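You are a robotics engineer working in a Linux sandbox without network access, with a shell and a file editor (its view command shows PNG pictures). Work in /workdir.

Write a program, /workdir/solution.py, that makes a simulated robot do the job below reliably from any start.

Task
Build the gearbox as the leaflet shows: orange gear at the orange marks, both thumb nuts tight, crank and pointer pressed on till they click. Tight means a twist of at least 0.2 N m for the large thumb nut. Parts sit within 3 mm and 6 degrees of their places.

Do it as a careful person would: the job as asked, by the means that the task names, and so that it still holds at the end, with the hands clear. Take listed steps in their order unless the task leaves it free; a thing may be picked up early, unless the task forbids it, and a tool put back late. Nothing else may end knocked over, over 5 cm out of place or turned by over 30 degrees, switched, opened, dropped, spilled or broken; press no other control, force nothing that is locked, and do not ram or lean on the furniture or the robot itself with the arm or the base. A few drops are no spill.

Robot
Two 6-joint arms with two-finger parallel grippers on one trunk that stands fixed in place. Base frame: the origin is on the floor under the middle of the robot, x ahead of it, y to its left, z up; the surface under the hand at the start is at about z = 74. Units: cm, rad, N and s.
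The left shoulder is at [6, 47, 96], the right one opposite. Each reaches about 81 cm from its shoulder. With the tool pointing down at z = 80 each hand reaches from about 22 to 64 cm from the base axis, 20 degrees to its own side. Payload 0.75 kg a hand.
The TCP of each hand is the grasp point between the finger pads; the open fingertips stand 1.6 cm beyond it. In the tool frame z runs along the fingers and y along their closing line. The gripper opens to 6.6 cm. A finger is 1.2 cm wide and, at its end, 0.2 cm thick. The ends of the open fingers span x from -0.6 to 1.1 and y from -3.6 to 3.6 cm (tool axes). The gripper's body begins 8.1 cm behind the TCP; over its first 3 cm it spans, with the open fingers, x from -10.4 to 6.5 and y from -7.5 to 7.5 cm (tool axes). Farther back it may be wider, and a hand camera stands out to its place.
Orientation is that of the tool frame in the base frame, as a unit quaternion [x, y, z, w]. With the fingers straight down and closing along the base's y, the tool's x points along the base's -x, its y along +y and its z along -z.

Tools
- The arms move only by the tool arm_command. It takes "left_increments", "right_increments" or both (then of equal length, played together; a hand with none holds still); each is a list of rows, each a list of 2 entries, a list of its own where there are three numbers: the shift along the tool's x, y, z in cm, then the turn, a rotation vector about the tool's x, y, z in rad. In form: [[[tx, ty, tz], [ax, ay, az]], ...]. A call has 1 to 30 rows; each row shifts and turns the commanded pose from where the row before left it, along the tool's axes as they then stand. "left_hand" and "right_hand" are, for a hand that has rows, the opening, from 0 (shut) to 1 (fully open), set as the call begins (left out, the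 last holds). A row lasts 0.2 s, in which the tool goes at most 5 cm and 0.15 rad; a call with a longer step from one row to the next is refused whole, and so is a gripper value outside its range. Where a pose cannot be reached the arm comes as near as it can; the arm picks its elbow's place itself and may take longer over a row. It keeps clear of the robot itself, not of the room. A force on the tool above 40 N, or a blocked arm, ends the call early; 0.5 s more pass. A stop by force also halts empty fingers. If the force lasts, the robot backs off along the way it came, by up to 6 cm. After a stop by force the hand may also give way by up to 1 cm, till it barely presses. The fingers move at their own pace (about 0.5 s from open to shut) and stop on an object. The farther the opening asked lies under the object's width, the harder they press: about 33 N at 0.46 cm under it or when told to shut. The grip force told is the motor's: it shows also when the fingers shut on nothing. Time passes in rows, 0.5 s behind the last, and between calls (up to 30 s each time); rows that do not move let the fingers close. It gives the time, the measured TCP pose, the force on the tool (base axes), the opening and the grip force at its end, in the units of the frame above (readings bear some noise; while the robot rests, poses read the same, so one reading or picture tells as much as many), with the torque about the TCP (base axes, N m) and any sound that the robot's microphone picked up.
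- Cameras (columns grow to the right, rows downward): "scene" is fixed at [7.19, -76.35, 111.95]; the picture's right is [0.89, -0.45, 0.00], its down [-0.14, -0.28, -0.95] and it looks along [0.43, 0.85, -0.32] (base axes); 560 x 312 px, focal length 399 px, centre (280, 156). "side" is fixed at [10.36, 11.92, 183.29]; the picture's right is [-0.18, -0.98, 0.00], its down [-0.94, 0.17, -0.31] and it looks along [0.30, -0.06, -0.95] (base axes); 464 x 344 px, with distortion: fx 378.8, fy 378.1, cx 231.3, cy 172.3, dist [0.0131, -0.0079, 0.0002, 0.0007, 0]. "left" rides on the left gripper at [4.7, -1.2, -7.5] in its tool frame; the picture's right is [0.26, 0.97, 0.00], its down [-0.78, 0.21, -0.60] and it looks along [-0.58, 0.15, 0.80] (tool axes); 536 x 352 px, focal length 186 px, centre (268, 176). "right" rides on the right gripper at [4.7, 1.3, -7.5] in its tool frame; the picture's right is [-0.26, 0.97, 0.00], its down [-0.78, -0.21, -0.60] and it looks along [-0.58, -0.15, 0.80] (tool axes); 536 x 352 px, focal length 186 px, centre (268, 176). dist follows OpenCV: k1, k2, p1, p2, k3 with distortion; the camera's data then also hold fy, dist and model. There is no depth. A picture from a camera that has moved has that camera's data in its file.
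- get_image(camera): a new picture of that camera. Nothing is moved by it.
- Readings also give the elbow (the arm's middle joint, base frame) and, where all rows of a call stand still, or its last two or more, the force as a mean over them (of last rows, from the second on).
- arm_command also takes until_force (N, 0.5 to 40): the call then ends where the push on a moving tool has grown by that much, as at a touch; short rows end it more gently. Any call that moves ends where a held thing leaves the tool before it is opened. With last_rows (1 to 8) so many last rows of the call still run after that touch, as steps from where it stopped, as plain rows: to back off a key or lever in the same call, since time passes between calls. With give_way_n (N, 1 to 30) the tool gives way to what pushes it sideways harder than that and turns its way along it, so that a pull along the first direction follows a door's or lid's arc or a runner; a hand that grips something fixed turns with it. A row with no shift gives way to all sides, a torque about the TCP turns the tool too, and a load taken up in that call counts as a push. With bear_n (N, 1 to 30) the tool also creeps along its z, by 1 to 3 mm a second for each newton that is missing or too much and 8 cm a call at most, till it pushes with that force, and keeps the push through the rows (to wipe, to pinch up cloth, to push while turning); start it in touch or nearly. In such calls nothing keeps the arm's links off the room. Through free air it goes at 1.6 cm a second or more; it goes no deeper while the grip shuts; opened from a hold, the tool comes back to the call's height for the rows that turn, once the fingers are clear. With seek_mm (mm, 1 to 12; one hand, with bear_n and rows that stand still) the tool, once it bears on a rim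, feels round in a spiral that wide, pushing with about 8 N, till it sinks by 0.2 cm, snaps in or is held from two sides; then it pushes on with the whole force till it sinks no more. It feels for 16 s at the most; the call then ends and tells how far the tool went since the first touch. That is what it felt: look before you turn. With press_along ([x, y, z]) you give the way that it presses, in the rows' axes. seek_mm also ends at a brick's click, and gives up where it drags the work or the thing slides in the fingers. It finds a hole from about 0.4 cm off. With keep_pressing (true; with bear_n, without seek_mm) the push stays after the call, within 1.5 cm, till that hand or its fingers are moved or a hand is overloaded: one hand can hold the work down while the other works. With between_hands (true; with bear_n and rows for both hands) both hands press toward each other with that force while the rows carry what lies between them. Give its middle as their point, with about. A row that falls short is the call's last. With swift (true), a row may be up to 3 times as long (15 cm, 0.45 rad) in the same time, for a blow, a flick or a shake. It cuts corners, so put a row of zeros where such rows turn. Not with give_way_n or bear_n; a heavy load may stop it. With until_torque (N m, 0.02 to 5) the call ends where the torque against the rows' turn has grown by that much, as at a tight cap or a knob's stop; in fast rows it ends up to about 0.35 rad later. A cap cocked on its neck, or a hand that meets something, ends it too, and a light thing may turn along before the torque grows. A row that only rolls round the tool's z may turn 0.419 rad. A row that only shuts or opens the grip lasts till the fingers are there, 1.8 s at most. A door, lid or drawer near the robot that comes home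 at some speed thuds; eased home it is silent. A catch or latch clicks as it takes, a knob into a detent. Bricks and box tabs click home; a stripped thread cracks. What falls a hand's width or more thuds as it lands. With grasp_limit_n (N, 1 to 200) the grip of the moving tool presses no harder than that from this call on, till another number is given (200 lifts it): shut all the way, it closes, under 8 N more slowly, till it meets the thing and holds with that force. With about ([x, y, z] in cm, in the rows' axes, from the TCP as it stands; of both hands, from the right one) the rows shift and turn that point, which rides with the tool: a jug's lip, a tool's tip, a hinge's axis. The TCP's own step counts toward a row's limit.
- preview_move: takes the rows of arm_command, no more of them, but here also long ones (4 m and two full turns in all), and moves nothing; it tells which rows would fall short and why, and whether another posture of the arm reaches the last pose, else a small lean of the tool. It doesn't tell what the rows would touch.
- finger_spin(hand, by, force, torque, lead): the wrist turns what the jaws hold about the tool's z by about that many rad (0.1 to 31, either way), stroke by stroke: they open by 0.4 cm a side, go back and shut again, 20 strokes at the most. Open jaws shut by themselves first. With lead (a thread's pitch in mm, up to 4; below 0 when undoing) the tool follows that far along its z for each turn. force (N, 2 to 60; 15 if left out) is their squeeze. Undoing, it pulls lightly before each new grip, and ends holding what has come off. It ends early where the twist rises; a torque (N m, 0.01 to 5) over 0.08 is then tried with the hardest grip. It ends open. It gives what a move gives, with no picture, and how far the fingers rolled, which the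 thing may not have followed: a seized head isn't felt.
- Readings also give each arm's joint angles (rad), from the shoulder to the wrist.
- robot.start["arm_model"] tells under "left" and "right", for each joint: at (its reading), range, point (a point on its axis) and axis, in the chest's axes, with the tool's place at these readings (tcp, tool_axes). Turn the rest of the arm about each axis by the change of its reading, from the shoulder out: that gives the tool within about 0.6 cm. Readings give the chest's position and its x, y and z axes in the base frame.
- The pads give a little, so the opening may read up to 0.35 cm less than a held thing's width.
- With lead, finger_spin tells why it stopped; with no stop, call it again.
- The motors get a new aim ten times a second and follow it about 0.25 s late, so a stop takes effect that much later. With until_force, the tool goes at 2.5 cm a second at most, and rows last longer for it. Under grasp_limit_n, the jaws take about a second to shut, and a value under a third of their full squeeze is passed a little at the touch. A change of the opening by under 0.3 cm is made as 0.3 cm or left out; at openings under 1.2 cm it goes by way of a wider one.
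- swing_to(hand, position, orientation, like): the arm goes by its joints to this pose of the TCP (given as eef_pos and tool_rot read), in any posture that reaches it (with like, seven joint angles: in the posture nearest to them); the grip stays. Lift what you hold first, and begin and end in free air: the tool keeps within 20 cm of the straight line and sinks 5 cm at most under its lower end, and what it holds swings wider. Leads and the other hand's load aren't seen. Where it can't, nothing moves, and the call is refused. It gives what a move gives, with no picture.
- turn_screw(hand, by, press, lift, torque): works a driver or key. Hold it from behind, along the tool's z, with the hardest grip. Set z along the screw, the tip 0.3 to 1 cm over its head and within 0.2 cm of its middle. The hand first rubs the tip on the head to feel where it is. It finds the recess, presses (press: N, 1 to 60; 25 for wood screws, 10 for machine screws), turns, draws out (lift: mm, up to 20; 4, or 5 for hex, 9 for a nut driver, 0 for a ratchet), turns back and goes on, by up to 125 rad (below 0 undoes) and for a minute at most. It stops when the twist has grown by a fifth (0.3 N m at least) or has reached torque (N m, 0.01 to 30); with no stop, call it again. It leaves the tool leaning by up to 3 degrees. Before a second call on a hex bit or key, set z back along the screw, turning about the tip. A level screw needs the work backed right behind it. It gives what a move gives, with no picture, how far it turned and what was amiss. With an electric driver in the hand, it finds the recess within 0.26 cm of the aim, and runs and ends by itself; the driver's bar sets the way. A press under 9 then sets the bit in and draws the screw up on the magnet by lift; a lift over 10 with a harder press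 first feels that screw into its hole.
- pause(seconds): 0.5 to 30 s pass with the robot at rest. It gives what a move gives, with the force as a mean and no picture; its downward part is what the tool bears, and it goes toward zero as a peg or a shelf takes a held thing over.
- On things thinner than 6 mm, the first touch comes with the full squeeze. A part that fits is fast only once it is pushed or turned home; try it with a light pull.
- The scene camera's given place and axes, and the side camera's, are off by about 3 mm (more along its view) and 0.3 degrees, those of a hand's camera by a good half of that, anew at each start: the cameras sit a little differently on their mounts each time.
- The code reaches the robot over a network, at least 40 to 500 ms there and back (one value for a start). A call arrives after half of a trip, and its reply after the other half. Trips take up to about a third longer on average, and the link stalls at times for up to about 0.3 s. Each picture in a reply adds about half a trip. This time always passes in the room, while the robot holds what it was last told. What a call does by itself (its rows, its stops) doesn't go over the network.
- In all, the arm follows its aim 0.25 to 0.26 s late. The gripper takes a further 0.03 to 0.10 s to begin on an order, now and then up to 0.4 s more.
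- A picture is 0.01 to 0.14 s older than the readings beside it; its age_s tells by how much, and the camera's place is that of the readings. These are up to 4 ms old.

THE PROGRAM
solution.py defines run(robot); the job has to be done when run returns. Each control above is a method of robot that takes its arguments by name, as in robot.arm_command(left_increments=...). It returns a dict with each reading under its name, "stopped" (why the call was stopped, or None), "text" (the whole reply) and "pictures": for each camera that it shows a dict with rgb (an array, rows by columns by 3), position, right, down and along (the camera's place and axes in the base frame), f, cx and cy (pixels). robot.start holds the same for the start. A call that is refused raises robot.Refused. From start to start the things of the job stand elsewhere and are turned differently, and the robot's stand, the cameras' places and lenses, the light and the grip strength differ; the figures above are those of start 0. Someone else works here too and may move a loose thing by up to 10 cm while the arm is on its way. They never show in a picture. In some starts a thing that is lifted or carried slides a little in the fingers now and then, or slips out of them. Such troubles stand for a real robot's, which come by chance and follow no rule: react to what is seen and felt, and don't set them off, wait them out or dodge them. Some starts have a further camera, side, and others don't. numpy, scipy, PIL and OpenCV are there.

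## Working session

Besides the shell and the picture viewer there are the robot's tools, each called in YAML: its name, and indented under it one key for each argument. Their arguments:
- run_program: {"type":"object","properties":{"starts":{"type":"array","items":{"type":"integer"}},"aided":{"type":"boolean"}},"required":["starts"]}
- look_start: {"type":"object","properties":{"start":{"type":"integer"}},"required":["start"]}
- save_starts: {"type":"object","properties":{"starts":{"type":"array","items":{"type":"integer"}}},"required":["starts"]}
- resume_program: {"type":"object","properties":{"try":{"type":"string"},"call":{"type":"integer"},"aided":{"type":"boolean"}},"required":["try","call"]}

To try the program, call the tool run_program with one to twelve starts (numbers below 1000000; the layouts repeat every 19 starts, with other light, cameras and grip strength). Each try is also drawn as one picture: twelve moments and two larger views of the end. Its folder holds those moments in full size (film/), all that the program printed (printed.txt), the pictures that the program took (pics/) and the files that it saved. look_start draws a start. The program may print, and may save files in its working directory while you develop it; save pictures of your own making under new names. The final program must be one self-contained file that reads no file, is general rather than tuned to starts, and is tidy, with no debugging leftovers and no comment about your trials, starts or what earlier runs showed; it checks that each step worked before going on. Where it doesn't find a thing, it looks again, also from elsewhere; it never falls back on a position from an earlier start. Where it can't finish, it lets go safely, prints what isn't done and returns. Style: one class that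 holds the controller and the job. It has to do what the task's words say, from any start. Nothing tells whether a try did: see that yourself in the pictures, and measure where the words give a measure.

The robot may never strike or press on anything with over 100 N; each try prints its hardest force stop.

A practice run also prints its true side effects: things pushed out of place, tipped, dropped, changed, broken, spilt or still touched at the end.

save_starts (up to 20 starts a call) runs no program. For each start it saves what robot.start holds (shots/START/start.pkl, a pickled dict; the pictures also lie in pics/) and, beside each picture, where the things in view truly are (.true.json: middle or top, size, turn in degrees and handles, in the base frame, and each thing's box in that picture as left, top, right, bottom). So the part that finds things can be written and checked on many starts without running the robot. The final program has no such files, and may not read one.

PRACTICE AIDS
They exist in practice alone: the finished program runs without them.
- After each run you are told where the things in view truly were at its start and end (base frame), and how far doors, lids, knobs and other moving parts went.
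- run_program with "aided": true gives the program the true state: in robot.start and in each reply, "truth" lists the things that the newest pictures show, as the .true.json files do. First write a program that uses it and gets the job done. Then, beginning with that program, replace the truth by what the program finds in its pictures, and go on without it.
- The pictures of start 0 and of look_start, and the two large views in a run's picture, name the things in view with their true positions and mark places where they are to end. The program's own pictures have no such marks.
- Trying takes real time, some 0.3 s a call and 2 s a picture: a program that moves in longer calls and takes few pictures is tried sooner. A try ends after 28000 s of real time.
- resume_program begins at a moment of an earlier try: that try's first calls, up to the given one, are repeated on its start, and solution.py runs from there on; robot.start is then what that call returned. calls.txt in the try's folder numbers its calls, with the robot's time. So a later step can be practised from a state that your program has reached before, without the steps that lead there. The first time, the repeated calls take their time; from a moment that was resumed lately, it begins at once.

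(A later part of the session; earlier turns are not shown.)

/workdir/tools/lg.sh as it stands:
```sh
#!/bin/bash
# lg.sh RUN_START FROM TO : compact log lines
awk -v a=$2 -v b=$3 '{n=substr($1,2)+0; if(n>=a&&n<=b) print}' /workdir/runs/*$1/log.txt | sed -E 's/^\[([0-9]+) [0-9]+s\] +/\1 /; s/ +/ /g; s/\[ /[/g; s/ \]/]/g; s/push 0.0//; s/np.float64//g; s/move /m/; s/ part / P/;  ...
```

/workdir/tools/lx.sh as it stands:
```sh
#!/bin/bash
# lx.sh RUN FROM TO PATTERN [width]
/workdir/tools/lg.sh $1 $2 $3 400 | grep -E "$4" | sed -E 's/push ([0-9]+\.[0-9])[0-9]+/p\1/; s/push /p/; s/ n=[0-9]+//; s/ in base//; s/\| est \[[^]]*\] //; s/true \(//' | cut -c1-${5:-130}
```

run_program:
  starts: [160,161,162,163,164,165,166,167,168,169,170,171]
  aided: true

```text
start 160: the program ran to its end; ended at 1131 s after 502 calls; force stops 0; side effects: none; picture: runs/049_start160/film.png
truly, at the start (base frame, cm): gearbox base middle [49.8, -1.1, 79.0], turned -81.0 degrees; orange gear shaft middle [32.1, 22.3, 78.6], turned 34.0 degrees; blue gear shaft middle [36.8, 6.2, 77.8], turned 50.0 degrees; yellow gear shaft middle [64.9, 35.6, 77.8], turned 116.0 degrees; green gear shaft middle [57.5, 23.1, 79.0], turned 108.0 degrees; red-sealed bearing middle [50.3, -18.4, 75.3], turned -89.0 degrees; red-sealed bearing middle [50.4, -23.4, 75.3], turned -89.0 degrees; red-sealed bearing middle [50.4, -28.4, 75.3], turned -89.0 degrees; red-sealed bearing middle [50.5, -33.4, 75.3], turned -89.0 degrees; red-sealed bearing middle [44.1, -18.5, 75.3], turned -89.0 degrees; red-sealed bearing middle [44.2, -23.5, 75.3], turned -89.0 degrees; red-sealed bearing middle [44.2, -28.5, 75.3], turned -89.0 degrees; red-sealed bearing middle [44.3, -33.5, 75.3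], turned -89.0 degrees; bearing bridge middle [56.7, -28.3, 75.8], turned -89.0 degrees; pillar sleeve middle [40.0, 27.5, 76.9], turned 57.0 degrees; pillar sleeve middle [31.6, 37.2, 76.5], turned 85.0 degrees
truly, at the end (base frame, cm): gearbox base middle [49.8, -1.1, 79.0], turned -81.0 degrees; orange gear shaft middle [32.1, 22.3, 78.6], turned 34.0 degrees; blue gear shaft middle [36.8, 6.2, 77.8], turned 50.0 degrees; yellow gear shaft middle [64.9, 35.6, 77.8], turned 116.0 degrees; green gear shaft middle [57.5, 23.1, 79.0], turned 108.0 degrees; red-sealed bearing middle [26.6, 14.1, 74.4], turned -30.0 degrees; red-sealed bearing middle [50.4, -23.4, 75.3], turned -89.0 degrees; red-sealed bearing middle [50.4, -28.4, 75.3], turned -89.0 degrees; red-sealed bearing middle [50.5, -33.4, 75.3], turned -89.0 degrees; red-sealed bearing middle [44.1, -18.5, 75.3], turned -89.0 degrees; red-sealed bearing middle [44.2, -23.5, 75.3], turned -89.0 degrees; red-sealed bearing middle [44.2, -28.5, 75.3], turned -89.0 degrees; red-sealed bearing middle [44.3, -33.5, 75.3], turned -89.0 degrees; bearing bridge middle [49.8, -1.1, 81.6], turned -81.0 degrees; pillar sleeve middle [48.3, 9.0, 78.6], turned 52.0 degrees; pillar sleeve middle [51.3, -11.2, 78.6], turned 15.0 degrees
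[] calls 118 cpu 21 missing [] leaflet True

start 161: the program ran to its end; ended at 908 s after 500 calls; force stops 0; side effects: none; picture: runs/049_start161/film.png
truly, at the start (base frame, cm): gearbox base middle [45.4, -6.2, 79.0], turned -87.0 degrees; orange gear shaft middle [55.5, 16.7, 79.0], turned -62.0 degrees; blue gear shaft middle [34.4, -2.0, 77.8], turned 96.0 degrees; yellow gear shaft middle [33.2, 23.2, 77.8], turned -67.0 degrees; green gear shaft middle [42.7, 40.7, 78.6], turned -139.0 degrees; red-sealed bearing middle [49.6, -23.2, 75.3], turned -92.0 degrees; red-sealed bearing middle [49.4, -28.2, 75.3], turned -92.0 degrees; red-sealed bearing middle [49.3, -33.2, 75.3], turned -92.0 degrees; red-sealed bearing middle [49.2, -38.2, 75.3], turned -92.0 degrees; red-sealed bearing middle [43.4, -23.1, 75.3], turned -92.0 degrees; red-sealed bearing middle [43.2, -28.1, 75.3], turned -92.0 degrees; red-sealed bearing middle [43.1, -33.1, 75.3], turned -92.0 degrees; red-sealed bearing middle [43.0, -38.1, 75.3], turned -92.0 degrees; bearing bridge middle [55.6, -33.4, 75.8], turned -92.0 degrees; pillar sleeve middle [51.2, 28.1, 76.9], turned -70.0 degrees; pillar sleeve middle [51.6, 42.2, 76.5], turned -120.0 degrees
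truly, at the end (base frame, cm): gearbox base middle [45.4, -6.1, 79.0], turned -87.0 degrees; orange gear shaft middle [55.5, 16.7, 79.0], turned -62.0 degrees; blue gear shaft middle [34.4, -2.0, 77.8], turned 96.0 degrees; yellow gear shaft middle [33.2, 23.2, 77.8], turned -67.0 degrees; green gear shaft middle [44.6, 46.9, 76.5], turned 130.0 degrees; red-sealed bearing middle [32.3, 8.2, 74.4], turned -166.0 degrees; red-sealed bearing middle [49.4, -28.2, 75.3], turned -91.0 degrees; red-sealed bearing middle [49.3, -33.2, 75.3], turned -91.0 degrees; red-sealed bearing middle [49.2, -38.2, 75.3], turned -91.0 degrees; red-sealed bearing middle [62.3, 32.1, 74.4], turned -39.0 degrees; red-sealed bearing middle [43.2, -28.1, 75.3], turned -91.0 degrees; red-sealed bearing middle [43.1, -33.1, 75.3], turned -91.0 degrees; red-sealed bearing middle [43.0, -38.1, 75.3], turned -91.0 degrees; bearing bridge middle [45.4, -6.1, 81.6], turned -87.0 degrees; pillar sleeve middle [44.9, 4.1, 78.6], turned -94.0 degrees; pillar sleeve middle [45.9, -16.3, 78.6], turned 58.0 degrees
['MISSING green gear shaft [44.6, 46.9, 76.5] t118'] calls 120 cpu 20 missing [] leaflet True
Setback: the sleeve is not where it was; trying again.

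start 162: the program ran to its end; ended at 986 s after 539 calls; force stops 0; side effects: none; picture: runs/049_start162/film.png
truly, at the start (base frame, cm): gearbox base middle [44.8, 14.1, 79.0], turned -83.0 degrees; orange gear shaft middle [60.9, 50.9, 78.6], turned 21.0 degrees; blue gear shaft middle [69.3, 46.1, 77.8], turned -61.0 degrees; yellow gear shaft middle [34.6, 46.7, 77.8], turned -68.0 degrees; green gear shaft middle [32.2, 56.6, 78.6], turned 143.0 degrees; red-sealed bearing middle [48.8, -3.4, 75.3], turned -87.0 degrees; red-sealed bearing middle [49.0, -8.3, 75.3], turned -87.0 degrees; red-sealed bearing middle [49.2, -13.3, 75.3], turned -87.0 degrees; red-sealed bearing middle [49.5, -18.3, 75.3], turned -87.0 degrees; red-sealed bearing middle [42.6, -3.6, 75.3], turned -87.0 degrees; red-sealed bearing middle [42.8, -8.6, 75.3], turned -87.0 degrees; red-sealed bearing middle [43.1, -13.6, 75.3], turned -87.0 degrees; red-sealed bearing middle [43.3, -18.6, 75.3], turned -87.0 degrees; bearing bridge middle [55.5, -13.0, 75.8], turned -87.0 degrees; pillar sleeve middle [33.5, 19.3, 76.5], turned -11.0 degrees; pillar sleeve middle [54.0, 15.2, 76.5], turned 14.0 degrees
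truly, at the end (base frame, cm): gearbox base middle [44.3, 14.6, 79.0], turned -82.0 degrees; orange gear shaft middle [43.4, 20.4, 79.8], turned -5.0 degrees; blue gear shaft middle [43.9, 16.6, 78.9], turned -101.0 degrees; yellow gear shaft middle [34.6, 46.7, 77.8], turned -68.0 degrees; green gear shaft middle [32.2, 56.6, 78.6], turned 143.0 degrees; red-sealed bearing middle [44.0, 16.5, 76.1], turned 106.0 degrees; red-sealed bearing middle [45.1, 8.6, 76.1], turned -66.0 degrees; red-sealed bearing middle [49.2, -13.4, 75.3], turned -87.0 degrees; red-sealed bearing middle [49.5, -18.4, 75.3], turned -87.0 degrees; red-sealed bearing middle [43.4, 20.5, 76.1], turned 2.0 degrees; red-sealed bearing middle [44.6, 12.6, 76.1], turned -46.0 degrees; red-sealed bearing middle [43.0, -13.7, 75.3], turned -87.0 degrees; red-sealed bearing middle [43.3, -18.7, 75.3], turned -87.0 degrees; bearing bridge middle [55.5, -13.1, 75.8], turned -87.0 degrees; pillar sleeve middle [33.5, 19.3, 76.5], turned -11.0 degrees; pillar sleeve middle [54.0, 15.2, 76.5], turned 14.0 degrees
[] calls 118 cpu 27 missing [] leaflet True
Setback: the bearing slipped out of the fingers; trying again.
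Setback: the bearing slipped out of the fingers; trying again.
Setback: the blue gear slipped out of the fingers; trying again.

start 163: the program ran to its end; ended at 1038 s after 526 calls; force stops 0; side effects: none; picture: runs/049_start163/film.png
truly, at the start (base frame, cm): gearbox base middle [53.9, 9.4, 79.0], turned -105.0 degrees; orange gear shaft middle [55.9, 55.4, 78.6], turned 139.0 degrees; blue gear shaft middle [58.4, 31.7, 78.2], turned 176.0 degrees; yellow gear shaft middle [44.2, 58.9, 77.8], turned 17.0 degrees; green gear shaft middle [39.1, 29.0, 78.6], turned 130.0 degrees; red-sealed bearing middle [54.0, -8.5, 75.3], turned -90.0 degrees; red-sealed bearing middle [54.0, -13.5, 75.3], turned -90.0 degrees; red-sealed bearing middle [54.0, -18.5, 75.3], turned -90.0 degrees; red-sealed bearing middle [54.0, -23.5, 75.3], turned -90.0 degrees; red-sealed bearing middle [47.8, -8.5, 75.3], turned -90.0 degrees; red-sealed bearing middle [47.8, -13.5, 75.3], turned -90.0 degrees; red-sealed bearing middle [47.8, -18.5, 75.3], turned -90.0 degrees; red-sealed bearing middle [47.8, -23.5, 75.3], turned -90.0 degrees; bearing bridge middle [60.3, -18.5, 75.8], turned -90.0 degrees; pillar sleeve middle [40.1, 20.5, 76.5], turned 83.0 degrees; pillar sleeve middle [41.5, 7.4, 76.5], turned -7.0 degrees
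truly, at the end (base frame, cm): gearbox base middle [53.8, 9.4, 79.0], turned -105.0 degrees; orange gear shaft middle [55.9, 55.4, 78.6], turned 139.0 degrees; blue gear shaft middle [58.4, 31.7, 78.2], turned 176.0 degrees; yellow gear shaft middle [44.2, 58.9, 77.8], turned 17.0 degrees; green gear shaft middle [39.1, 29.0, 78.6], turned 130.0 degrees; red-sealed bearing middle [41.7, 1.5, 74.4], turned 19.0 degrees; red-sealed bearing middle [54.0, -13.5, 75.3], turned -90.0 degrees; red-sealed bearing middle [54.0, -18.5, 75.3], turned -90.0 degrees; red-sealed bearing middle [54.0, -23.5, 75.3], turned -90.0 degrees; red-sealed bearing middle [47.8, -8.5, 75.3], turned -90.0 degrees; red-sealed bearing middle [47.8, -13.5, 75.3], turned -90.0 degrees; red-sealed bearing middle [47.8, -18.5, 75.3], turned -90.0 degrees; red-sealed bearing middle [47.8, -23.5, 75.3], turned -90.0 degrees; bearing bridge middle [53.9, 9.4, 81.6], turned -105.0 degrees; pillar sleeve middle [56.5, 19.2, 78.6], turned 83.0 degrees; pillar sleeve middle [51.2, -0.4, 78.6], turned -22.0 degrees
['OFF red-sealed bearing [0.8 0.7 0.1] tilt 0/0', 'OFF red-sealed bearing [0.9 0.7 0.1] tilt 0/0', 'OFF red-sealed bearing [ 1.   0.7 -0. ] tilt 0/0', 'OFF red-sealed bearing [1.  0.7 0.1] tilt 0/0', 'OFF red-sealed bearing [0.8 0.7 0. ] tilt 0/0', 'OFF red-sealed bearing [0.8 0.7 0.1] tilt 0/0', 'OFF red-sealed bearing [0.9 0.7 0.1] tilt 0/0', 'OFF red-sealed bearing [0.9 0.6 0.1] tilt 0/0', 'OFF bearing bridge [0.7 0.8 0.3] tilt 2/0', 'OFF orange gear shaft [-0.2  0.9 -0.1] tilt 0/0', 'OFF blue gear shaft [0.4 0.9 0. ] tilt 0/0'] calls 116 cpu 20 missing [] leaflet True
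The bridge does not sit right; trying again.

start 164: the program ran to its end; ended at 935 s after 463 calls; force stops 0; side effects: none; picture: runs/049_start164/film.png
truly, at the start (base frame, cm): gearbox base middle [52.0, 5.0, 79.0], turned -90.0 degrees; orange gear shaft middle [68.6, 33.4, 78.6], turned 12.0 degrees; blue gear shaft middle [62.3, 14.6, 77.8], turned 53.0 degrees; yellow gear shaft middle [54.9, 27.2, 78.2], turned 92.0 degrees; green gear shaft middle [36.5, 25.6, 78.6], turned -31.0 degrees; red-sealed bearing middle [55.3, -13.8, 75.3], turned -93.0 degrees; red-sealed bearing middle [55.1, -18.8, 75.3], turned -93.0 degrees; red-sealed bearing middle [54.8, -23.8, 75.3], turned -93.0 degrees; red-sealed bearing middle [54.5, -28.8, 75.3], turned -93.0 degrees; red-sealed bearing middle [49.2, -13.5, 75.3], turned -93.0 degrees; red-sealed bearing middle [48.9, -18.5, 75.3], turned -93.0 degrees; red-sealed bearing middle [48.6, -23.5, 75.3], turned -93.0 degrees; red-sealed bearing middle [48.3, -28.5, 75.3], turned -93.0 degrees; bearing bridge middle [61.1, -24.2, 75.8], turned -93.0 degrees; pillar sleeve middle [36.0, 10.3, 76.5], turned -104.0 degrees; pillar sleeve middle [50.9, 53.1, 76.5], turned -132.0 degrees
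truly, at the end (base frame, cm): gearbox base middle [52.0, 5.0, 79.0], turned -90.0 degrees; orange gear shaft middle [68.6, 33.4, 78.6], turned 12.0 degrees; blue gear shaft middle [62.3, 14.6, 77.8], turned 53.0 degrees; yellow gear shaft middle [54.9, 27.2, 78.2], turned 92.0 degrees; green gear shaft middle [36.5, 25.6, 78.6], turned -31.0 degrees; red-sealed bearing middle [42.3, 7.9, 74.4], turned -25.0 degrees; red-sealed bearing middle [55.1, -18.9, 75.3], turned -93.0 degrees; red-sealed bearing middle [54.8, -23.9, 75.3], turned -93.0 degrees; red-sealed bearing middle [54.5, -28.9, 75.3], turned -93.0 degrees; red-sealed bearing middle [32.3, -3.8, 74.4], turned -78.0 degrees; red-sealed bearing middle [48.9, -18.5, 75.3], turned -93.0 degrees; red-sealed bearing middle [48.6, -23.5, 75.3], turned -93.0 degrees; red-sealed bearing middle [48.3, -28.5, 75.3], turned -93.0 degrees; bearing bridge middle [52.0, 5.0, 81.6], turned -90.0 degrees; pillar sleeve middle [52.0, 15.1, 78.6], turned -89.0 degrees; pillar sleeve middle [52.1, -5.2, 78.6], turned 139.0 degrees
[] calls 115 cpu 22 missing [] leaflet True
The bridge does not sit right; trying again.

start 165: the program ran to its end; ended at 671 s after 355 calls; force stops 0; side effects: none; picture: runs/049_start165/film.png
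truly, at the start (base frame, cm): gearbox base middle [43.8, -5.6, 79.0], turned -83.0 degrees; orange gear shaft middle [49.9, 27.5, 79.0], turned 162.0 degrees; blue gear shaft middle [27.9, 31.0, 77.8], turned 91.0 degrees; yellow gear shaft middle [48.7, 42.0, 77.8], turned 123.0 degrees; green gear shaft middle [32.2, 42.4, 78.6], turned 154.0 degrees; red-sealed bearing middle [46.4, -24.5, 75.3], turned -100.0 degrees; red-sealed bearing middle [45.5, -29.5, 75.3], turned -100.0 degrees; red-sealed bearing middle [44.6, -34.4, 75.3], turned -100.0 degrees; red-sealed bearing middle [43.7, -39.3, 75.3], turned -100.0 degrees; red-sealed bearing middle [40.3, -23.4, 75.3], turned -100.0 degrees; red-sealed bearing middle [39.4, -28.4, 75.3], turned -100.0 degrees; red-sealed bearing middle [38.5, -33.3, 75.3], turned -100.0 degrees; red-sealed bearing middle [37.6, -38.2, 75.3], turned -100.0 degrees; bearing bridge middle [50.8, -35.5, 75.8], turned -100.0 degrees; pillar sleeve middle [22.3, 22.2, 76.5], turned 88.0 degrees; pillar sleeve middle [30.1, 20.1, 76.5], turned -60.0 degrees
truly, at the end (base frame, cm): gearbox base middle [43.8, -5.6, 79.0], turned -83.0 degrees; orange gear shaft middle [43.1, 0.3, 79.7], turned 136.0 degrees; blue gear shaft middle [43.6, -3.7, 78.9], turned 130.0 degrees; yellow gear shaft middle [48.7, 42.0, 77.8], turned 123.0 degrees; green gear shaft middle [32.2, 42.4, 78.6], turned 154.0 degrees; red-sealed bearing middle [43.6, -3.7, 76.0], turned -119.0 degrees; red-sealed bearing middle [44.6, -11.6, 76.1], turned 150.0 degrees; red-sealed bearing middle [44.6, -34.4, 75.3], turned -100.0 degrees; red-sealed bearing middle [43.7, -39.3, 75.3], turned -100.0 degrees; red-sealed bearing middle [43.1, 0.3, 76.1], turned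 -19.0 degrees; red-sealed bearing middle [44.1, -7.6, 76.1], turned -132.0 degrees; red-sealed bearing middle [38.5, -33.3, 75.3], turned -100.0 degrees; red-sealed bearing middle [37.6, -38.2, 75.3], turned -100.0 degrees; bearing bridge middle [50.8, -35.5, 75.8], turned -100.0 degrees; pillar sleeve middle [22.3, 22.2, 76.5], turned 88.0 degrees; pillar sleeve middle [30.1, 20.1, 76.5], turned -60.0 degrees
[] calls 114 cpu 24 missing [] leaflet True
Setback: the bearing slipped out of the fingers; trying again.
Setback: the bearing slipped out of the fingers; trying again.
Setback: the blue gear slipped out of the fingers; trying again.

start 166: the program ran to its end; ended at 1174 s after 477 calls; force stops 0; side effects: none; picture: runs/049_start166/film.png
truly, at the start (base frame, cm): gearbox base middle [44.6, 3.6, 79.0], turned -87.0 degrees; orange gear shaft middle [41.7, 23.2, 79.0], turned 36.0 degrees; blue gear shaft middle [52.5, 32.5, 78.2], turned 34.0 degrees; yellow gear shaft middle [28.6, 35.2, 77.8], turned -146.0 degrees; green gear shaft middle [44.9, 51.3, 78.6], turned -15.0 degrees; red-sealed bearing middle [45.4, -14.2, 75.3], turned -90.0 degrees; red-sealed bearing middle [45.4, -19.2, 75.3], turned -90.0 degrees; red-sealed bearing middle [45.4, -24.2, 75.3], turned -90.0 degrees; red-sealed bearing middle [45.4, -29.2, 75.3], turned -90.0 degrees; red-sealed bearing middle [39.2, -14.2, 75.3], turned -90.0 degrees; red-sealed bearing middle [39.2, -19.2, 75.3], turned -90.0 degrees; red-sealed bearing middle [39.2, -24.2, 75.3], turned -90.0 degrees; red-sealed bearing middle [39.2, -29.2, 75.3], turned -90.0 degrees; bearing bridge middle [51.7, -24.2, 75.8], turned -90.0 degrees; pillar sleeve middle [28.9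, 2.5, 76.5], turned -16.0 degrees; pillar sleeve middle [57.0, 39.6, 76.5], turned 91.0 degrees
truly, at the end (base frame, cm): gearbox base middle [44.4, 3.6, 79.0], turned -88.0 degrees; orange gear shaft middle [41.6, 23.2, 79.0], turned 35.0 degrees; blue gear shaft middle [52.4, 32.5, 78.2], turned 34.0 degrees; yellow gear shaft middle [28.6, 35.2, 77.8], turned -146.0 degrees; green gear shaft middle [44.9, 51.3, 78.6], turned -15.0 degrees; red-sealed bearing middle [37.3, -0.8, 74.4], turned 32.0 degrees; red-sealed bearing middle [45.3, -19.2, 75.3], turned -90.0 degrees; red-sealed bearing middle [45.4, -24.2, 75.3], turned -90.0 degrees; red-sealed bearing middle [45.4, -29.2, 75.3], turned -90.0 degrees; red-sealed bearing middle [39.1, -14.3, 75.3], turned -90.0 degrees; red-sealed bearing middle [39.1, -19.3, 75.3], turned -90.0 degrees; red-sealed bearing middle [39.2, -24.3, 75.3], turned -90.0 degrees; red-sealed bearing middle [39.2, -29.3, 75.3], turned -90.0 degrees; bearing bridge middle [44.5, 3.6, 81.6], turned -88.0 degrees; pillar sleeve middle [44.1, 13.9, 78.6], turned -1.0 degrees; pillar sleeve middle [44.8, -6.6, 78.6], turned 79.0 degrees
[] calls 122 cpu 22 missing [] leaflet True

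start 167: the program ran to its end; ended at 1134 s after 601 calls; force stops 0; side effects: none; picture: runs/049_start167/film.png
truly, at the start (base frame, cm): gearbox base middle [49.0, 3.7, 79.0], turned -95.0 degrees; orange gear shaft middle [68.1, 45.7, 78.6], turned 47.0 degrees; blue gear shaft middle [33.5, 0.5, 77.8], turned -43.0 degrees; yellow gear shaft middle [58.0, 53.5, 77.8], turned -59.0 degrees; green gear shaft middle [63.9, 33.7, 78.6], turned -120.0 degrees; red-sealed bearing middle [49.0, -13.5, 75.3], turned -90.0 degrees; red-sealed bearing middle [49.0, -18.5, 75.3], turned -90.0 degrees; red-sealed bearing middle [49.0, -23.5, 75.3], turned -90.0 degrees; red-sealed bearing middle [49.0, -28.5, 75.3], turned -90.0 degrees; red-sealed bearing middle [42.8, -13.5, 75.3], turned -90.0 degrees; red-sealed bearing middle [42.8, -18.5, 75.3], turned -90.0 degrees; red-sealed bearing middle [42.8, -23.5, 75.3], turned -90.0 degrees; red-sealed bearing middle [42.8, -28.5, 75.3], turned -90.0 degrees; bearing bridge middle [55.3, -23.5, 75.8], turned -90.0 degrees; pillar sleeve middle [34.7, 9.0, 76.5], turned 105.0 degrees; pillar sleeve middle [40.1, 43.0, 76.9], turned -161.0 degrees
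truly, at the end (base frame, cm): gearbox base middle [48.9, 3.7, 79.0], turned -95.0 degrees; orange gear shaft middle [68.1, 45.7, 78.6], turned 47.0 degrees; blue gear shaft middle [33.5, 0.5, 77.8], turned -43.0 degrees; yellow gear shaft middle [58.0, 53.5, 77.8], turned -59.0 degrees; green gear shaft middle [63.9, 33.7, 78.6], turned -120.0 degrees; red-sealed bearing middle [36.6, 8.3, 74.4], turned 23.0 degrees; red-sealed bearing middle [49.0, -18.5, 75.3], turned -90.0 degrees; red-sealed bearing middle [49.0, -23.5, 75.3], turned -90.0 degrees; red-sealed bearing middle [49.0, -28.5, 75.3], turned -90.0 degrees; red-sealed bearing middle [61.4, 44.6, 74.4], turned -12.0 degrees; red-sealed bearing middle [42.8, -18.5, 75.3], turned -90.0 degrees; red-sealed bearing middle [42.8, -23.5, 75.3], turned -90.0 degrees; red-sealed bearing middle [42.8, -28.5, 75.3], turned -90.0 degrees; bearing bridge middle [48.9, 3.7, 81.6], turned -95.0 degrees; pillar sleeve middle [49.8, 13.9, 78.6], turned 129.0 degrees; pillar sleeve middle [48.0, -6.4, 78.6], turned 99.0 degrees
['OFF orange gear shaft [ 0.7 -0.8  0. ] tilt 0/0', 'OFF yellow gear shaft [ 0.7 -0.7  0.1] tilt 0/0', 'OFF green gear shaft [ 0.7 -0.6  0. ] tilt 0/0'] calls 117 cpu 21 missing [] leaflet True

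start 168: the program ran to its end; ended at 1062 s after 563 calls; force stops 0; side effects: none; picture: runs/049_start168/film.png
truly, at the start (base frame, cm): gearbox base middle [47.2, 10.9, 79.0], turned -88.0 degrees; orange gear shaft middle [39.5, 54.7, 78.6], turned 49.0 degrees; blue gear shaft middle [32.0, 7.6, 77.8], turned 114.0 degrees; yellow gear shaft middle [67.3, 44.7, 77.8], turned -50.0 degrees; green gear shaft middle [57.5, 36.8, 79.0], turned -112.0 degrees; red-sealed bearing middle [49.9, -8.9, 75.3], turned -87.0 degrees; red-sealed bearing middle [50.1, -13.9, 75.3], turned -87.0 degrees; red-sealed bearing middle [50.4, -18.9, 75.3], turned -87.0 degrees; red-sealed bearing middle [50.7, -23.9, 75.3], turned -87.0 degrees; red-sealed bearing middle [43.7, -9.3, 75.3], turned -87.0 degrees; red-sealed bearing middle [44.0, -14.3, 75.3], turned -87.0 degrees; red-sealed bearing middle [44.2, -19.3, 75.3], turned -87.0 degrees; red-sealed bearing middle [44.5, -24.3, 75.3], turned -87.0 degrees; bearing bridge middle [56.7, -18.6, 75.8], turned -87.0 degrees; pillar sleeve middle [35.6, 39.3, 76.5], turned -48.0 degrees; pillar sleeve middle [50.8, 31.0, 76.9], turned 124.0 degrees
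truly, at the end (base frame, cm): gearbox base middle [46.8, 11.1, 79.0], turned -89.0 degrees; orange gear shaft middle [46.7, 17.2, 79.8], turned 25.0 degrees; blue gear shaft middle [46.7, 13.2, 78.9], turned -139.0 degrees; yellow gear shaft middle [67.3, 44.7, 77.8], turned -50.0 degrees; green gear shaft middle [57.5, 36.8, 79.0], turned -112.0 degrees; red-sealed bearing middle [46.7, 17.1, 76.1], turned 63.0 degrees; red-sealed bearing middle [46.8, 9.1, 76.2], turned -9.0 degrees; red-sealed bearing middle [50.4, -19.0, 75.3], turned -87.0 degrees; red-sealed bearing middle [50.7, -24.0, 75.3], turned -87.0 degrees; red-sealed bearing middle [46.8, 13.1, 76.1], turned -74.0 degrees; red-sealed bearing middle [47.0, 5.1, 76.1], turned -155.0 degrees; red-sealed bearing middle [44.2, -19.3, 75.3], turned -87.0 degrees; red-sealed bearing middle [44.5, -24.3, 75.3], turned -87.0 degrees; bearing bridge middle [56.7, -18.6, 75.8], turned -87.0 degrees; pillar sleeve middle [35.6, 39.3, 76.5], turned -48.0 degrees; pillar sleeve middle [50.8, 31.0, 76.9], turned 124.0 degrees
[] calls 119 cpu 20 missing [] leaflet True
Setback: the bearing slipped out of the fingers; trying again.
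Setback: the bearing slipped out of the fingers; trying again.
Setback: the blue gear is not where it was; trying again.
Setback: the blue gear slipped out of the fingers; trying again.

start 169: the program ran to its end; ended at 897 s after 506 calls; force stops 0; side effects: none; picture: runs/049_start169/film.png
truly, at the start (base frame, cm): gearbox base middle [49.0, 4.5, 79.0], turned -98.0 degrees; orange gear shaft middle [35.1, 12.6, 78.6], turned 132.0 degrees; blue gear shaft middle [52.1, 39.9, 78.2], turned 77.0 degrees; yellow gear shaft middle [47.3, 56.0, 77.8], turned 152.0 degrees; green gear shaft middle [31.2, 3.5, 78.6], turned -69.0 degrees; red-sealed bearing middle [49.2, -13.1, 75.3], turned -91.0 degrees; red-sealed bearing middle [49.1, -18.1, 75.3], turned -91.0 degrees; red-sealed bearing middle [49.1, -23.1, 75.3], turned -91.0 degrees; red-sealed bearing middle [49.0, -28.1, 75.3], turned -91.0 degrees; red-sealed bearing middle [43.0, -13.0, 75.3], turned -91.0 degrees; red-sealed bearing middle [42.9, -18.0, 75.3], turned -91.0 degrees; red-sealed bearing middle [42.9, -23.0, 75.3], turned -91.0 degrees; red-sealed bearing middle [42.8, -28.0, 75.3], turned -91.0 degrees; bearing bridge middle [55.4, -23.1, 75.8], turned -91.0 degrees; pillar sleeve middle [45.5, 43.0, 76.9], turned 69.0 degrees; pillar sleeve middle [40.2, 43.0, 76.9], turned -31.0 degrees
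truly, at the end (base frame, cm): gearbox base middle [49.0, 4.5, 79.0], turned -98.0 degrees; orange gear shaft middle [35.1, 12.6, 78.6], turned 132.0 degrees; blue gear shaft middle [52.1, 39.9, 78.2], turned 77.0 degrees; yellow gear shaft middle [47.3, 56.0, 77.8], turned 152.0 degrees; green gear shaft middle [31.2, 3.5, 78.6], turned -69.0 degrees; red-sealed bearing middle [62.4, 44.3, 74.4], turned -24.0 degrees; red-sealed bearing middle [49.1, -18.1, 75.3], turned -91.0 degrees; red-sealed bearing middle [49.1, -23.1, 75.3], turned -91.0 degrees; red-sealed bearing middle [49.0, -28.1, 75.3], turned -91.0 degrees; red-sealed bearing middle [32.5, -9.8, 74.4], turned -124.0 degrees; red-sealed bearing middle [42.9, -18.0, 75.3], turned -91.0 degrees; red-sealed bearing middle [42.9, -23.0, 75.3], turned -91.0 degrees; red-sealed bearing middle [42.8, -28.0, 75.3], turned -91.0 degrees; bearing bridge middle [49.0, 4.6, 81.6], turned -98.0 degrees; pillar sleeve middle [50.4, 14.7, 78.6], turned 30.0 degrees; pillar sleeve middle [47.6, -5.6, 78.6], turned 7.0 degrees
[] calls 115 cpu 22 missing [] leaflet True

start 170: the program ran to its end; ended at 663 s after 340 calls; force stops 0; side effects: none; picture: runs/049_start170/film.png
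truly, at the start (base frame, cm): gearbox base middle [49.0, 1.0, 79.0], turned -91.0 degrees; orange gear shaft middle [57.0, 20.4, 79.0], turned -75.0 degrees; blue gear shaft middle [29.9, 46.7, 77.8], turned -11.0 degrees; yellow gear shaft middle [64.7, 34.6, 77.8], turned 177.0 degrees; green gear shaft middle [32.7, 28.5, 78.6], turned -13.0 degrees; red-sealed bearing middle [49.8, -18.2, 75.3], turned -94.0 degrees; red-sealed bearing middle [49.5, -23.2, 75.3], turned -94.0 degrees; red-sealed bearing middle [49.2, -28.2, 75.3], turned -94.0 degrees; red-sealed bearing middle [48.9, -33.2, 75.3], turned -94.0 degrees; red-sealed bearing middle [43.6, -17.8, 75.3], turned -94.0 degrees; red-sealed bearing middle [43.3, -22.8, 75.3], turned -94.0 degrees; red-sealed bearing middle [43.0, -27.8, 75.3], turned -94.0 degrees; red-sealed bearing middle [42.7, -32.8, 75.3], turned -94.0 degrees; bearing bridge middle [55.5, -28.6, 75.8], turned -94.0 degrees; pillar sleeve middle [60.1, 49.2, 76.5], turned 179.0 degrees; pillar sleeve middle [53.0, 22.0, 76.9], turned -155.0 degrees
truly, at the end (base frame, cm): gearbox base middle [49.0, 1.0, 79.0], turned -91.0 degrees; orange gear shaft middle [57.0, 20.4, 79.0], turned -75.0 degrees; blue gear shaft middle [29.9, 46.7, 77.8], turned -11.0 degrees; yellow gear shaft middle [64.7, 34.6, 77.8], turned 177.0 degrees; green gear shaft middle [32.7, 28.5, 78.6], turned -13.0 degrees; red-sealed bearing middle [49.8, -18.2, 75.3], turned -94.0 degrees; red-sealed bearing middle [49.5, -23.2, 75.3], turned -94.0 degrees; red-sealed bearing middle [49.2, -28.2, 75.3], turned -94.0 degrees; red-sealed bearing middle [48.9, -33.2, 75.3], turned -94.0 degrees; red-sealed bearing middle [43.6, -17.8, 75.3], turned -94.0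 degrees; red-sealed bearing middle [43.3, -22.8, 75.3], turned -94.0 degrees; red-sealed bearing middle [43.0, -27.8, 75.3], turned -94.0 degrees; red-sealed bearing middle [42.7, -32.8, 75.3], turned -94.0 degrees; bearing bridge middle [49.1, 1.0, 81.6], turned 89.0 degrees; pillar sleeve middle [48.9, -9.2, 78.6], turned 89.0 degrees; pillar sleeve middle [49.1, 11.2, 78.6], turned -173.0 degrees
[] calls 118 cpu 22 missing [] leaflet True
Setback: the bridge slipped out of the fingers; trying again.

start 171: the program ran to its end; ended at 857 s after 434 calls; force stops 0; side effects: none; picture: runs/049_start171/film.png
truly, at the start (base frame, cm): gearbox base middle [43.4, 4.4, 79.0], turned -82.0 degrees; orange gear shaft middle [53.8, 17.0, 78.6], turned -172.0 degrees; blue gear shaft middle [28.2, 33.2, 77.8], turned 149.0 degrees; yellow gear shaft middle [67.5, 39.3, 77.8], turned -1.0 degrees; green gear shaft middle [47.7, 30.5, 77.4], turned -33.0 degrees; red-sealed bearing middle [45.3, -13.8, 75.3], turned -94.0 degrees; red-sealed bearing middle [44.9, -18.7, 75.3], turned -94.0 degrees; red-sealed bearing middle [44.6, -23.7, 75.3], turned -94.0 degrees; red-sealed bearing middle [44.3, -28.7, 75.3], turned -94.0 degrees; red-sealed bearing middle [39.1, -13.3, 75.3], turned -94.0 degrees; red-sealed bearing middle [38.8, -18.3, 75.3], turned -94.0 degrees; red-sealed bearing middle [38.4, -23.3, 75.3], turned -94.0 degrees; red-sealed bearing middle [38.1, -28.3, 75.3], turned -94.0 degrees; bearing bridge middle [50.9, -24.2, 75.8], turned -94.0 degrees; pillar sleeve middle [24.8, 46.7, 76.5], turned 6.0 degrees; pillar sleeve middle [48.1, 36.1, 76.9], turned 104.0 degrees
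truly, at the end (base frame, cm): gearbox base middle [42.9, 5.4, 79.0], turned -82.0 degrees; orange gear shaft middle [42.0, 11.4, 79.8], turned 173.0 degrees; blue gear shaft middle [42.7, 7.4, 79.0], turned 147.0 degrees; yellow gear shaft middle [67.5, 39.3, 77.8], turned -1.0 degrees; green gear shaft middle [47.7, 30.5, 77.4], turned -33.0 degrees; red-sealed bearing middle [42.6, 7.4, 76.2], turned -64.0 degrees; red-sealed bearing middle [43.2, 3.5, 76.0], turned -148.0 degrees; red-sealed bearing middle [44.6, -23.7, 75.3], turned -94.0 degrees; red-sealed bearing middle [44.3, -28.7, 75.3], turned -94.0 degrees; red-sealed bearing middle [42.0, 11.4, 76.1], turned -133.0 degrees; red-sealed bearing middle [43.8, -0.5, 76.1], turned -170.0 degrees; red-sealed bearing middle [38.4, -23.3, 75.3], turned -94.0 degrees; red-sealed bearing middle [38.1, -28.3, 75.3], turned -94.0 degrees; bearing bridge middle [50.9, -24.2, 75.8], turned -94.0 degrees; pillar sleeve middle [24.8, 46.7, 76.5], turned 6.0 degrees; pillar sleeve middle [48.1, 36.1, 76.9], turned 104.0 degrees
[] calls 119 cpu 22 missing [] leaflet True
Setback: the bearing slipped out of the fingers; trying again.
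Setback: the bearing is not where it was; trying again.
Setback: the bearing slipped out of the fingers; trying again.
Setback: the blue gear slipped out of the fingers; trying again.
```

```bash
cd /workdir; for n in 160 161 163 164 166 167 169 170; do echo "--- $n"; tools/lx.sh 049_start$n 0 9999 "DROP|RAISED|FOUND|ONBASE|RETAKEN|TROUBLE|Traceback|PRINT" 170; done
```

```text
--- 160
251 DROP bearing -0.2 0.1 9.7
257 INSPECT RAISED bearing [49.5 4.7 82.1] -> [([50.5, -1.0, 82.5], 0, (1.0))]
257 FOUND bearing 1
257 ONBASE bearing [-0.17 0.26 8.08] axis [0.001 0.003] | [50.0, -0.8, 82.5], 0, [82.1, 82.9])
268 RETAKEN bearing
319 DROP thumb nut 3.8 -0.4 9.4
329 INSPECT RAISED thumb nut [49.4 4.8 82.1] -> []
338 INSPECT RAISED thumb nut [51.1 -7.1 82.1] -> []
347 INSPECT RAISED thumb nut [49.4 4.8 76.1] -> []
356 INSPECT RAISED thumb nut [51.1 -7.1 76.2] -> []
365 FOUND thumb nut 0
403 DROP pointer -4.1 -0.1 9.0
413 INSPECT RAISED pointer [49.4 4.8 82.1] -> []
422 INSPECT RAISED pointer [51.2 -7.1 82.1] -> []
431 INSPECT RAISED pointer [49.4 4.8 76.2] -> []
440 INSPECT RAISED pointer [51.1 -7.1 76.2] -> []
450 FOUND pointer 0
471 DROP bearing 4.0 -0.1 9.1
477 INSPECT RAISED bearing [49.4 4.8 82.1] -> [([49.4, -3.6, 82.5], 0, (1.0))]
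477 FOUND bearing 1
477 ONBASE bearing [2.34 -1.19 8.13] axis [0.003 0] | [49.0, -3.5, 82.5], 0, [82.1, 82.9])
488 RETAKEN bearing
--- 161
170 PRINT Setback: the sleeve is not where it was; trying again.
301 DROP crank 3.6 -0.2 9.6
308 INSPECT RAISED crank [45 -0.4 82.1] -> [([45.9, -3.0, 83.0], 105, (0.92))]
308 FOUND crank 1
308 ONBASE crank [-1.56 -0.38 9.13] axis [-0.467 0.843] | true None
358 RETAKEN crank
387 DROP thumb nut 0.4 -0.2 9.4
393 INSPECT RAISED thumb nut [44.9 -0.4 82.1] -> [([45.1, -6.8, 82.6], 1, (1.0))]
393 FOUND thumb nut 1
393 ONBASE thumb nut [0.49 -0.13 7.97] axis [0.007 0.007] | true None
403 RETAKEN thumb nut
426 DROP bearing -7.9 0.4 9.7
432 INSPECT RAISED bearing [45 -0.4 82.1] -> [([45.4, 1.6, 82.5], 1, (1.0))]
432 FOUND bearing 1
432 ONBASE bearing [-8.02 0.54 8.1] axis [0.002 0.012] | [45.5, 1.8, 82.5], 0, [82.1, 82.9])
443 RETAKEN bearing
468 DROP bearing -7.9 -0.2 9.4
474 INSPECT RAISED bearing [45 -0.3 82.1] -> [([44.4, 1.2, 82.5], 0, (1.0))]
474 FOUND bearing 1
474 ONBASE bearing [-7.52 -0.48 8.14] axis [0 0.003] | [44.6, 1.3, 82.5], 0, [82.1, 82.9])
485 RETAKEN bearing
--- 163
273 PRINT The bridge does not sit right; trying again.
327 DROP pointer -7.9 0.2 9.2
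333 INSPECT RAISED pointer [56 16 82.1] -> [([57.0, 17.2, 82.8], 1, (0.98))]
333 FOUND pointer 1
333 ONBASE pointer [-7.99 0.09 8.01] axis [0.011 -0.012] | true None
343 RETAKEN pointer
367 DROP crank -4.2 -0.3 9.5
377 INSPECT RAISED crank [56.1 15.9 82.1] -> []
385 INSPECT RAISED crank [53.1 4.3 82.1] -> []
393 INSPECT RAISED crank [56 15.9 76.1] -> []
401 INSPECT RAISED crank [53 4.3 76.1] -> []
409 FOUND crank 0
451 DROP bearing 0.5 0.2 10.0
457 INSPECT RAISED bearing [55.9 15.9 82.1] -> [([54.5, 9.5, 82.5], 0, (1.0))]
457 FOUND bearing 1
457 ONBASE bearing [0.54 0.25 8.06] axis [-0.001 0.004] | [53.9, 8.9, 82.5], 0, [82.1, 82.9])
469 RETAKEN bearing
494 DROP bearing 3.8 0.1 9.8
500 INSPECT RAISED bearing [55.9 15.9 82.1] -> [([53.6, 6.2, 82.5], 0, (1.0))]
500 FOUND bearing 1
500 ONBASE bearing [3.94 0.2 8.13] axis [-0.002 0.005] | [53.0, 5.6, 82.5], 0, [82.1, 82.9])
513 RETAKEN bearing
--- 164
267 PRINT The bridge does not sit right; trying again.
332 TROUBLE the thumb nut is not where it was
396 DROP bearing -4.5 -0.3 10.1
402 INSPECT RAISED bearing [52 11.1 82.1] -> [([51.6, 9.4, 82.6], 0, (1.0))]
402 FOUND bearing 1
402 ONBASE bearing [-4.36 -0.28 8.23] axis [0.003 0.004] | [51.9, 9.3, 82.5], 0, [82.1, 82.9])
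413 RETAKEN bearing
439 DROP pointer -0.7 -0.3 8.9
445 INSPECT RAISED pointer [51.9 11.1 82.1] -> [([51.0, 7.8, 82.5], 1, (0.69))]
445 FOUND pointer 1
445 ONBASE pointer [-2.24 -0.27 7.7] axis [0.014 0.001] | true None
460 RETAKEN pointer
460 TROUBLE there is no place to set the pointer down
460 TROUBLE there is no place to set the pointer down
--- 166
262 DROP bearing -4.4 0.4 9.7
268 INSPECT RAISED bearing [44.3 9.7 82.1] -> [([44.7, 8.0, 82.5], 1, (1.0))]
268 FOUND bearing 1
268 ONBASE bearing [-4.36 0.38 8.07] axis [0.004 0.009] | [44.7, 8.1, 82.5], 0, [82.1, 82.9])
278 RETAKEN bearing
329 DROP thumb nut 3.9 -0.3 9.3
335 INSPECT RAISED thumb nut [44.2 9.6 82.1] -> [([43.2, 1.1, 82.7], 1, (1.0))]
335 FOUND thumb nut 1
335 ONBASE thumb nut [2.47 -1.24 8.03] axis [0.018 0.012] | true None
345 RETAKEN thumb nut
370 DROP crank -8.2 0.4 9.4
380 INSPECT RAISED crank [44.4 9.6 82.1] -> []
389 INSPECT RAISED crank [44.7 -2.4 82.1] -> []
398 INSPECT RAISED crank [44.3 9.6 76.1] -> []
407 INSPECT RAISED crank [44.7 -2.4 76.2] -> []
416 FOUND crank 0
430 DROP bearing 8.3 0.4 8.9
440 INSPECT RAISED bearing [44.3 9.6 82.1] -> []
449 INSPECT RAISED bearing [44.7 -2.4 82.1] -> []
458 INSPECT RAISED bearing [44.3 9.6 76.2] -> []
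467 INSPECT RAISED bearing [44.7 -2.4 76.2] -> []
475 FOUND bearing 0
--- 167
273 DROP thumb nut 4.1 -0.3 9.9
283 INSPECT RAISED thumb nut [49.8 9.2 82.1] -> []
292 INSPECT RAISED thumb nut [48.5 -2.8 82.1] -> []
301 INSPECT RAISED thumb nut [49.8 9.1 76.2] -> []
310 INSPECT RAISED thumb nut [48.5 -2.8 76.1] -> []
319 FOUND thumb nut 0
339 DROP crank 7.8 0.2 10.0
349 INSPECT RAISED crank [49.8 9.1 82.1] -> []
358 INSPECT RAISED crank [48.6 -2.8 82.1] -> []
367 INSPECT RAISED crank [49.8 9.1 76.2] -> []
376 INSPECT RAISED crank [48.5 -2.8 76.1] -> []
385 FOUND crank 0
446 DROP bearing -4.3 0.2 9.5
452 INSPECT RAISED bearing [49.8 9.1 82.1] -> [([49.7, 7.2, 82.4], 1, (1.0))]
452 FOUND bearing 1
452 ONBASE bearing [-4.06 0.07 8.02] axis [0.002 0.008] | [49.4, 7.8, 82.5], 0, [82.1, 82.9])
462 RETAKEN bearing
490 DROP bearing 7.5 0.0 9.2
500 INSPECT RAISED bearing [49.9 9.1 82.1] -> []
509 INSPECT RAISED bearing [48.6 -2.8 82.1] -> []
516 INSPECT RAISED bearing [49.9 9.1 76.1] -> [([45.7, -1.4, 76.5], 0, (1.0))]
516 FOUND bearing 1
516 ONBASE bearing [4.93 -2.99 2.05] axis [0.005 -0.003] | [45.5, -0.9, 76.5], 180, [76.1, 76.9])
588 RETAKEN bearing
--- 169
274 DROP pointer 3.9 0.2 9.1
280 INSPECT RAISED pointer [49.7 10.2 82.1] -> [([48.1, -0.2, 82.8], 0, (1.0))]
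280 FOUND pointer 1
280 ONBASE pointer [3.74 0.2 8.04] axis [0.002 -0.005] | true None
293 RETAKEN pointer
339 DROP thumb nut -7.6 0.2 9.7
345 INSPECT RAISED thumb nut [49.7 10.2 82.1] -> [([50.2, 11.8, 82.7], 1, (1.0))]
345 FOUND thumb nut 1
345 ONBASE thumb nut [-7.6 0.35 8.03] axis [0.003 0.013] | true None
362 RETAKEN thumb nut
408 DROP bearing -4.6 0.3 9.2
414 INSPECT RAISED bearing [49.6 10.2 82.1] -> [([49.7, 8.6, 82.5], 1, (1.0))]
414 FOUND bearing 1
414 ONBASE bearing [-4.48 0.27 8.11] axis [0.003 0.014] | [49.9, 8.9, 82.5], 0, [82.1, 82.9])
425 RETAKEN bearing
475 DROP bearing 7.9 -0.2 9.8
481 INSPECT RAISED bearing [49.6 10.2 82.1] -> [([46.6, -2.4, 82.6], 0, None)]
481 FOUND bearing 1
481 ONBASE bearing [6.86 -1.2 8.18] axis [0.002 0.001] | [46.8, -2.1, 82.5], 0, [82.1, 82.9])
492 RETAKEN bearing
--- 170
246 PRINT Setback: the bridge slipped out of the fingers; trying again.
315 DROP crank 8.5 0.4 9.1
323 INSPECT RAISED crank [49.5 7 82.1] -> [([49.3, -5.3, 83.6], 38, (0.71))]
323 FOUND crank 1
323 ONBASE crank [8.13 0.48 8.83] axis [-0.593 -0.157] | true None
337 RETAKEN crank
337 TROUBLE there is no place to set the crank down
337 TROUBLE there is no place to set the crank down
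337 TROUBLE there is no place to set the crank down
337 TROUBLE there is no place to set the crank down
```

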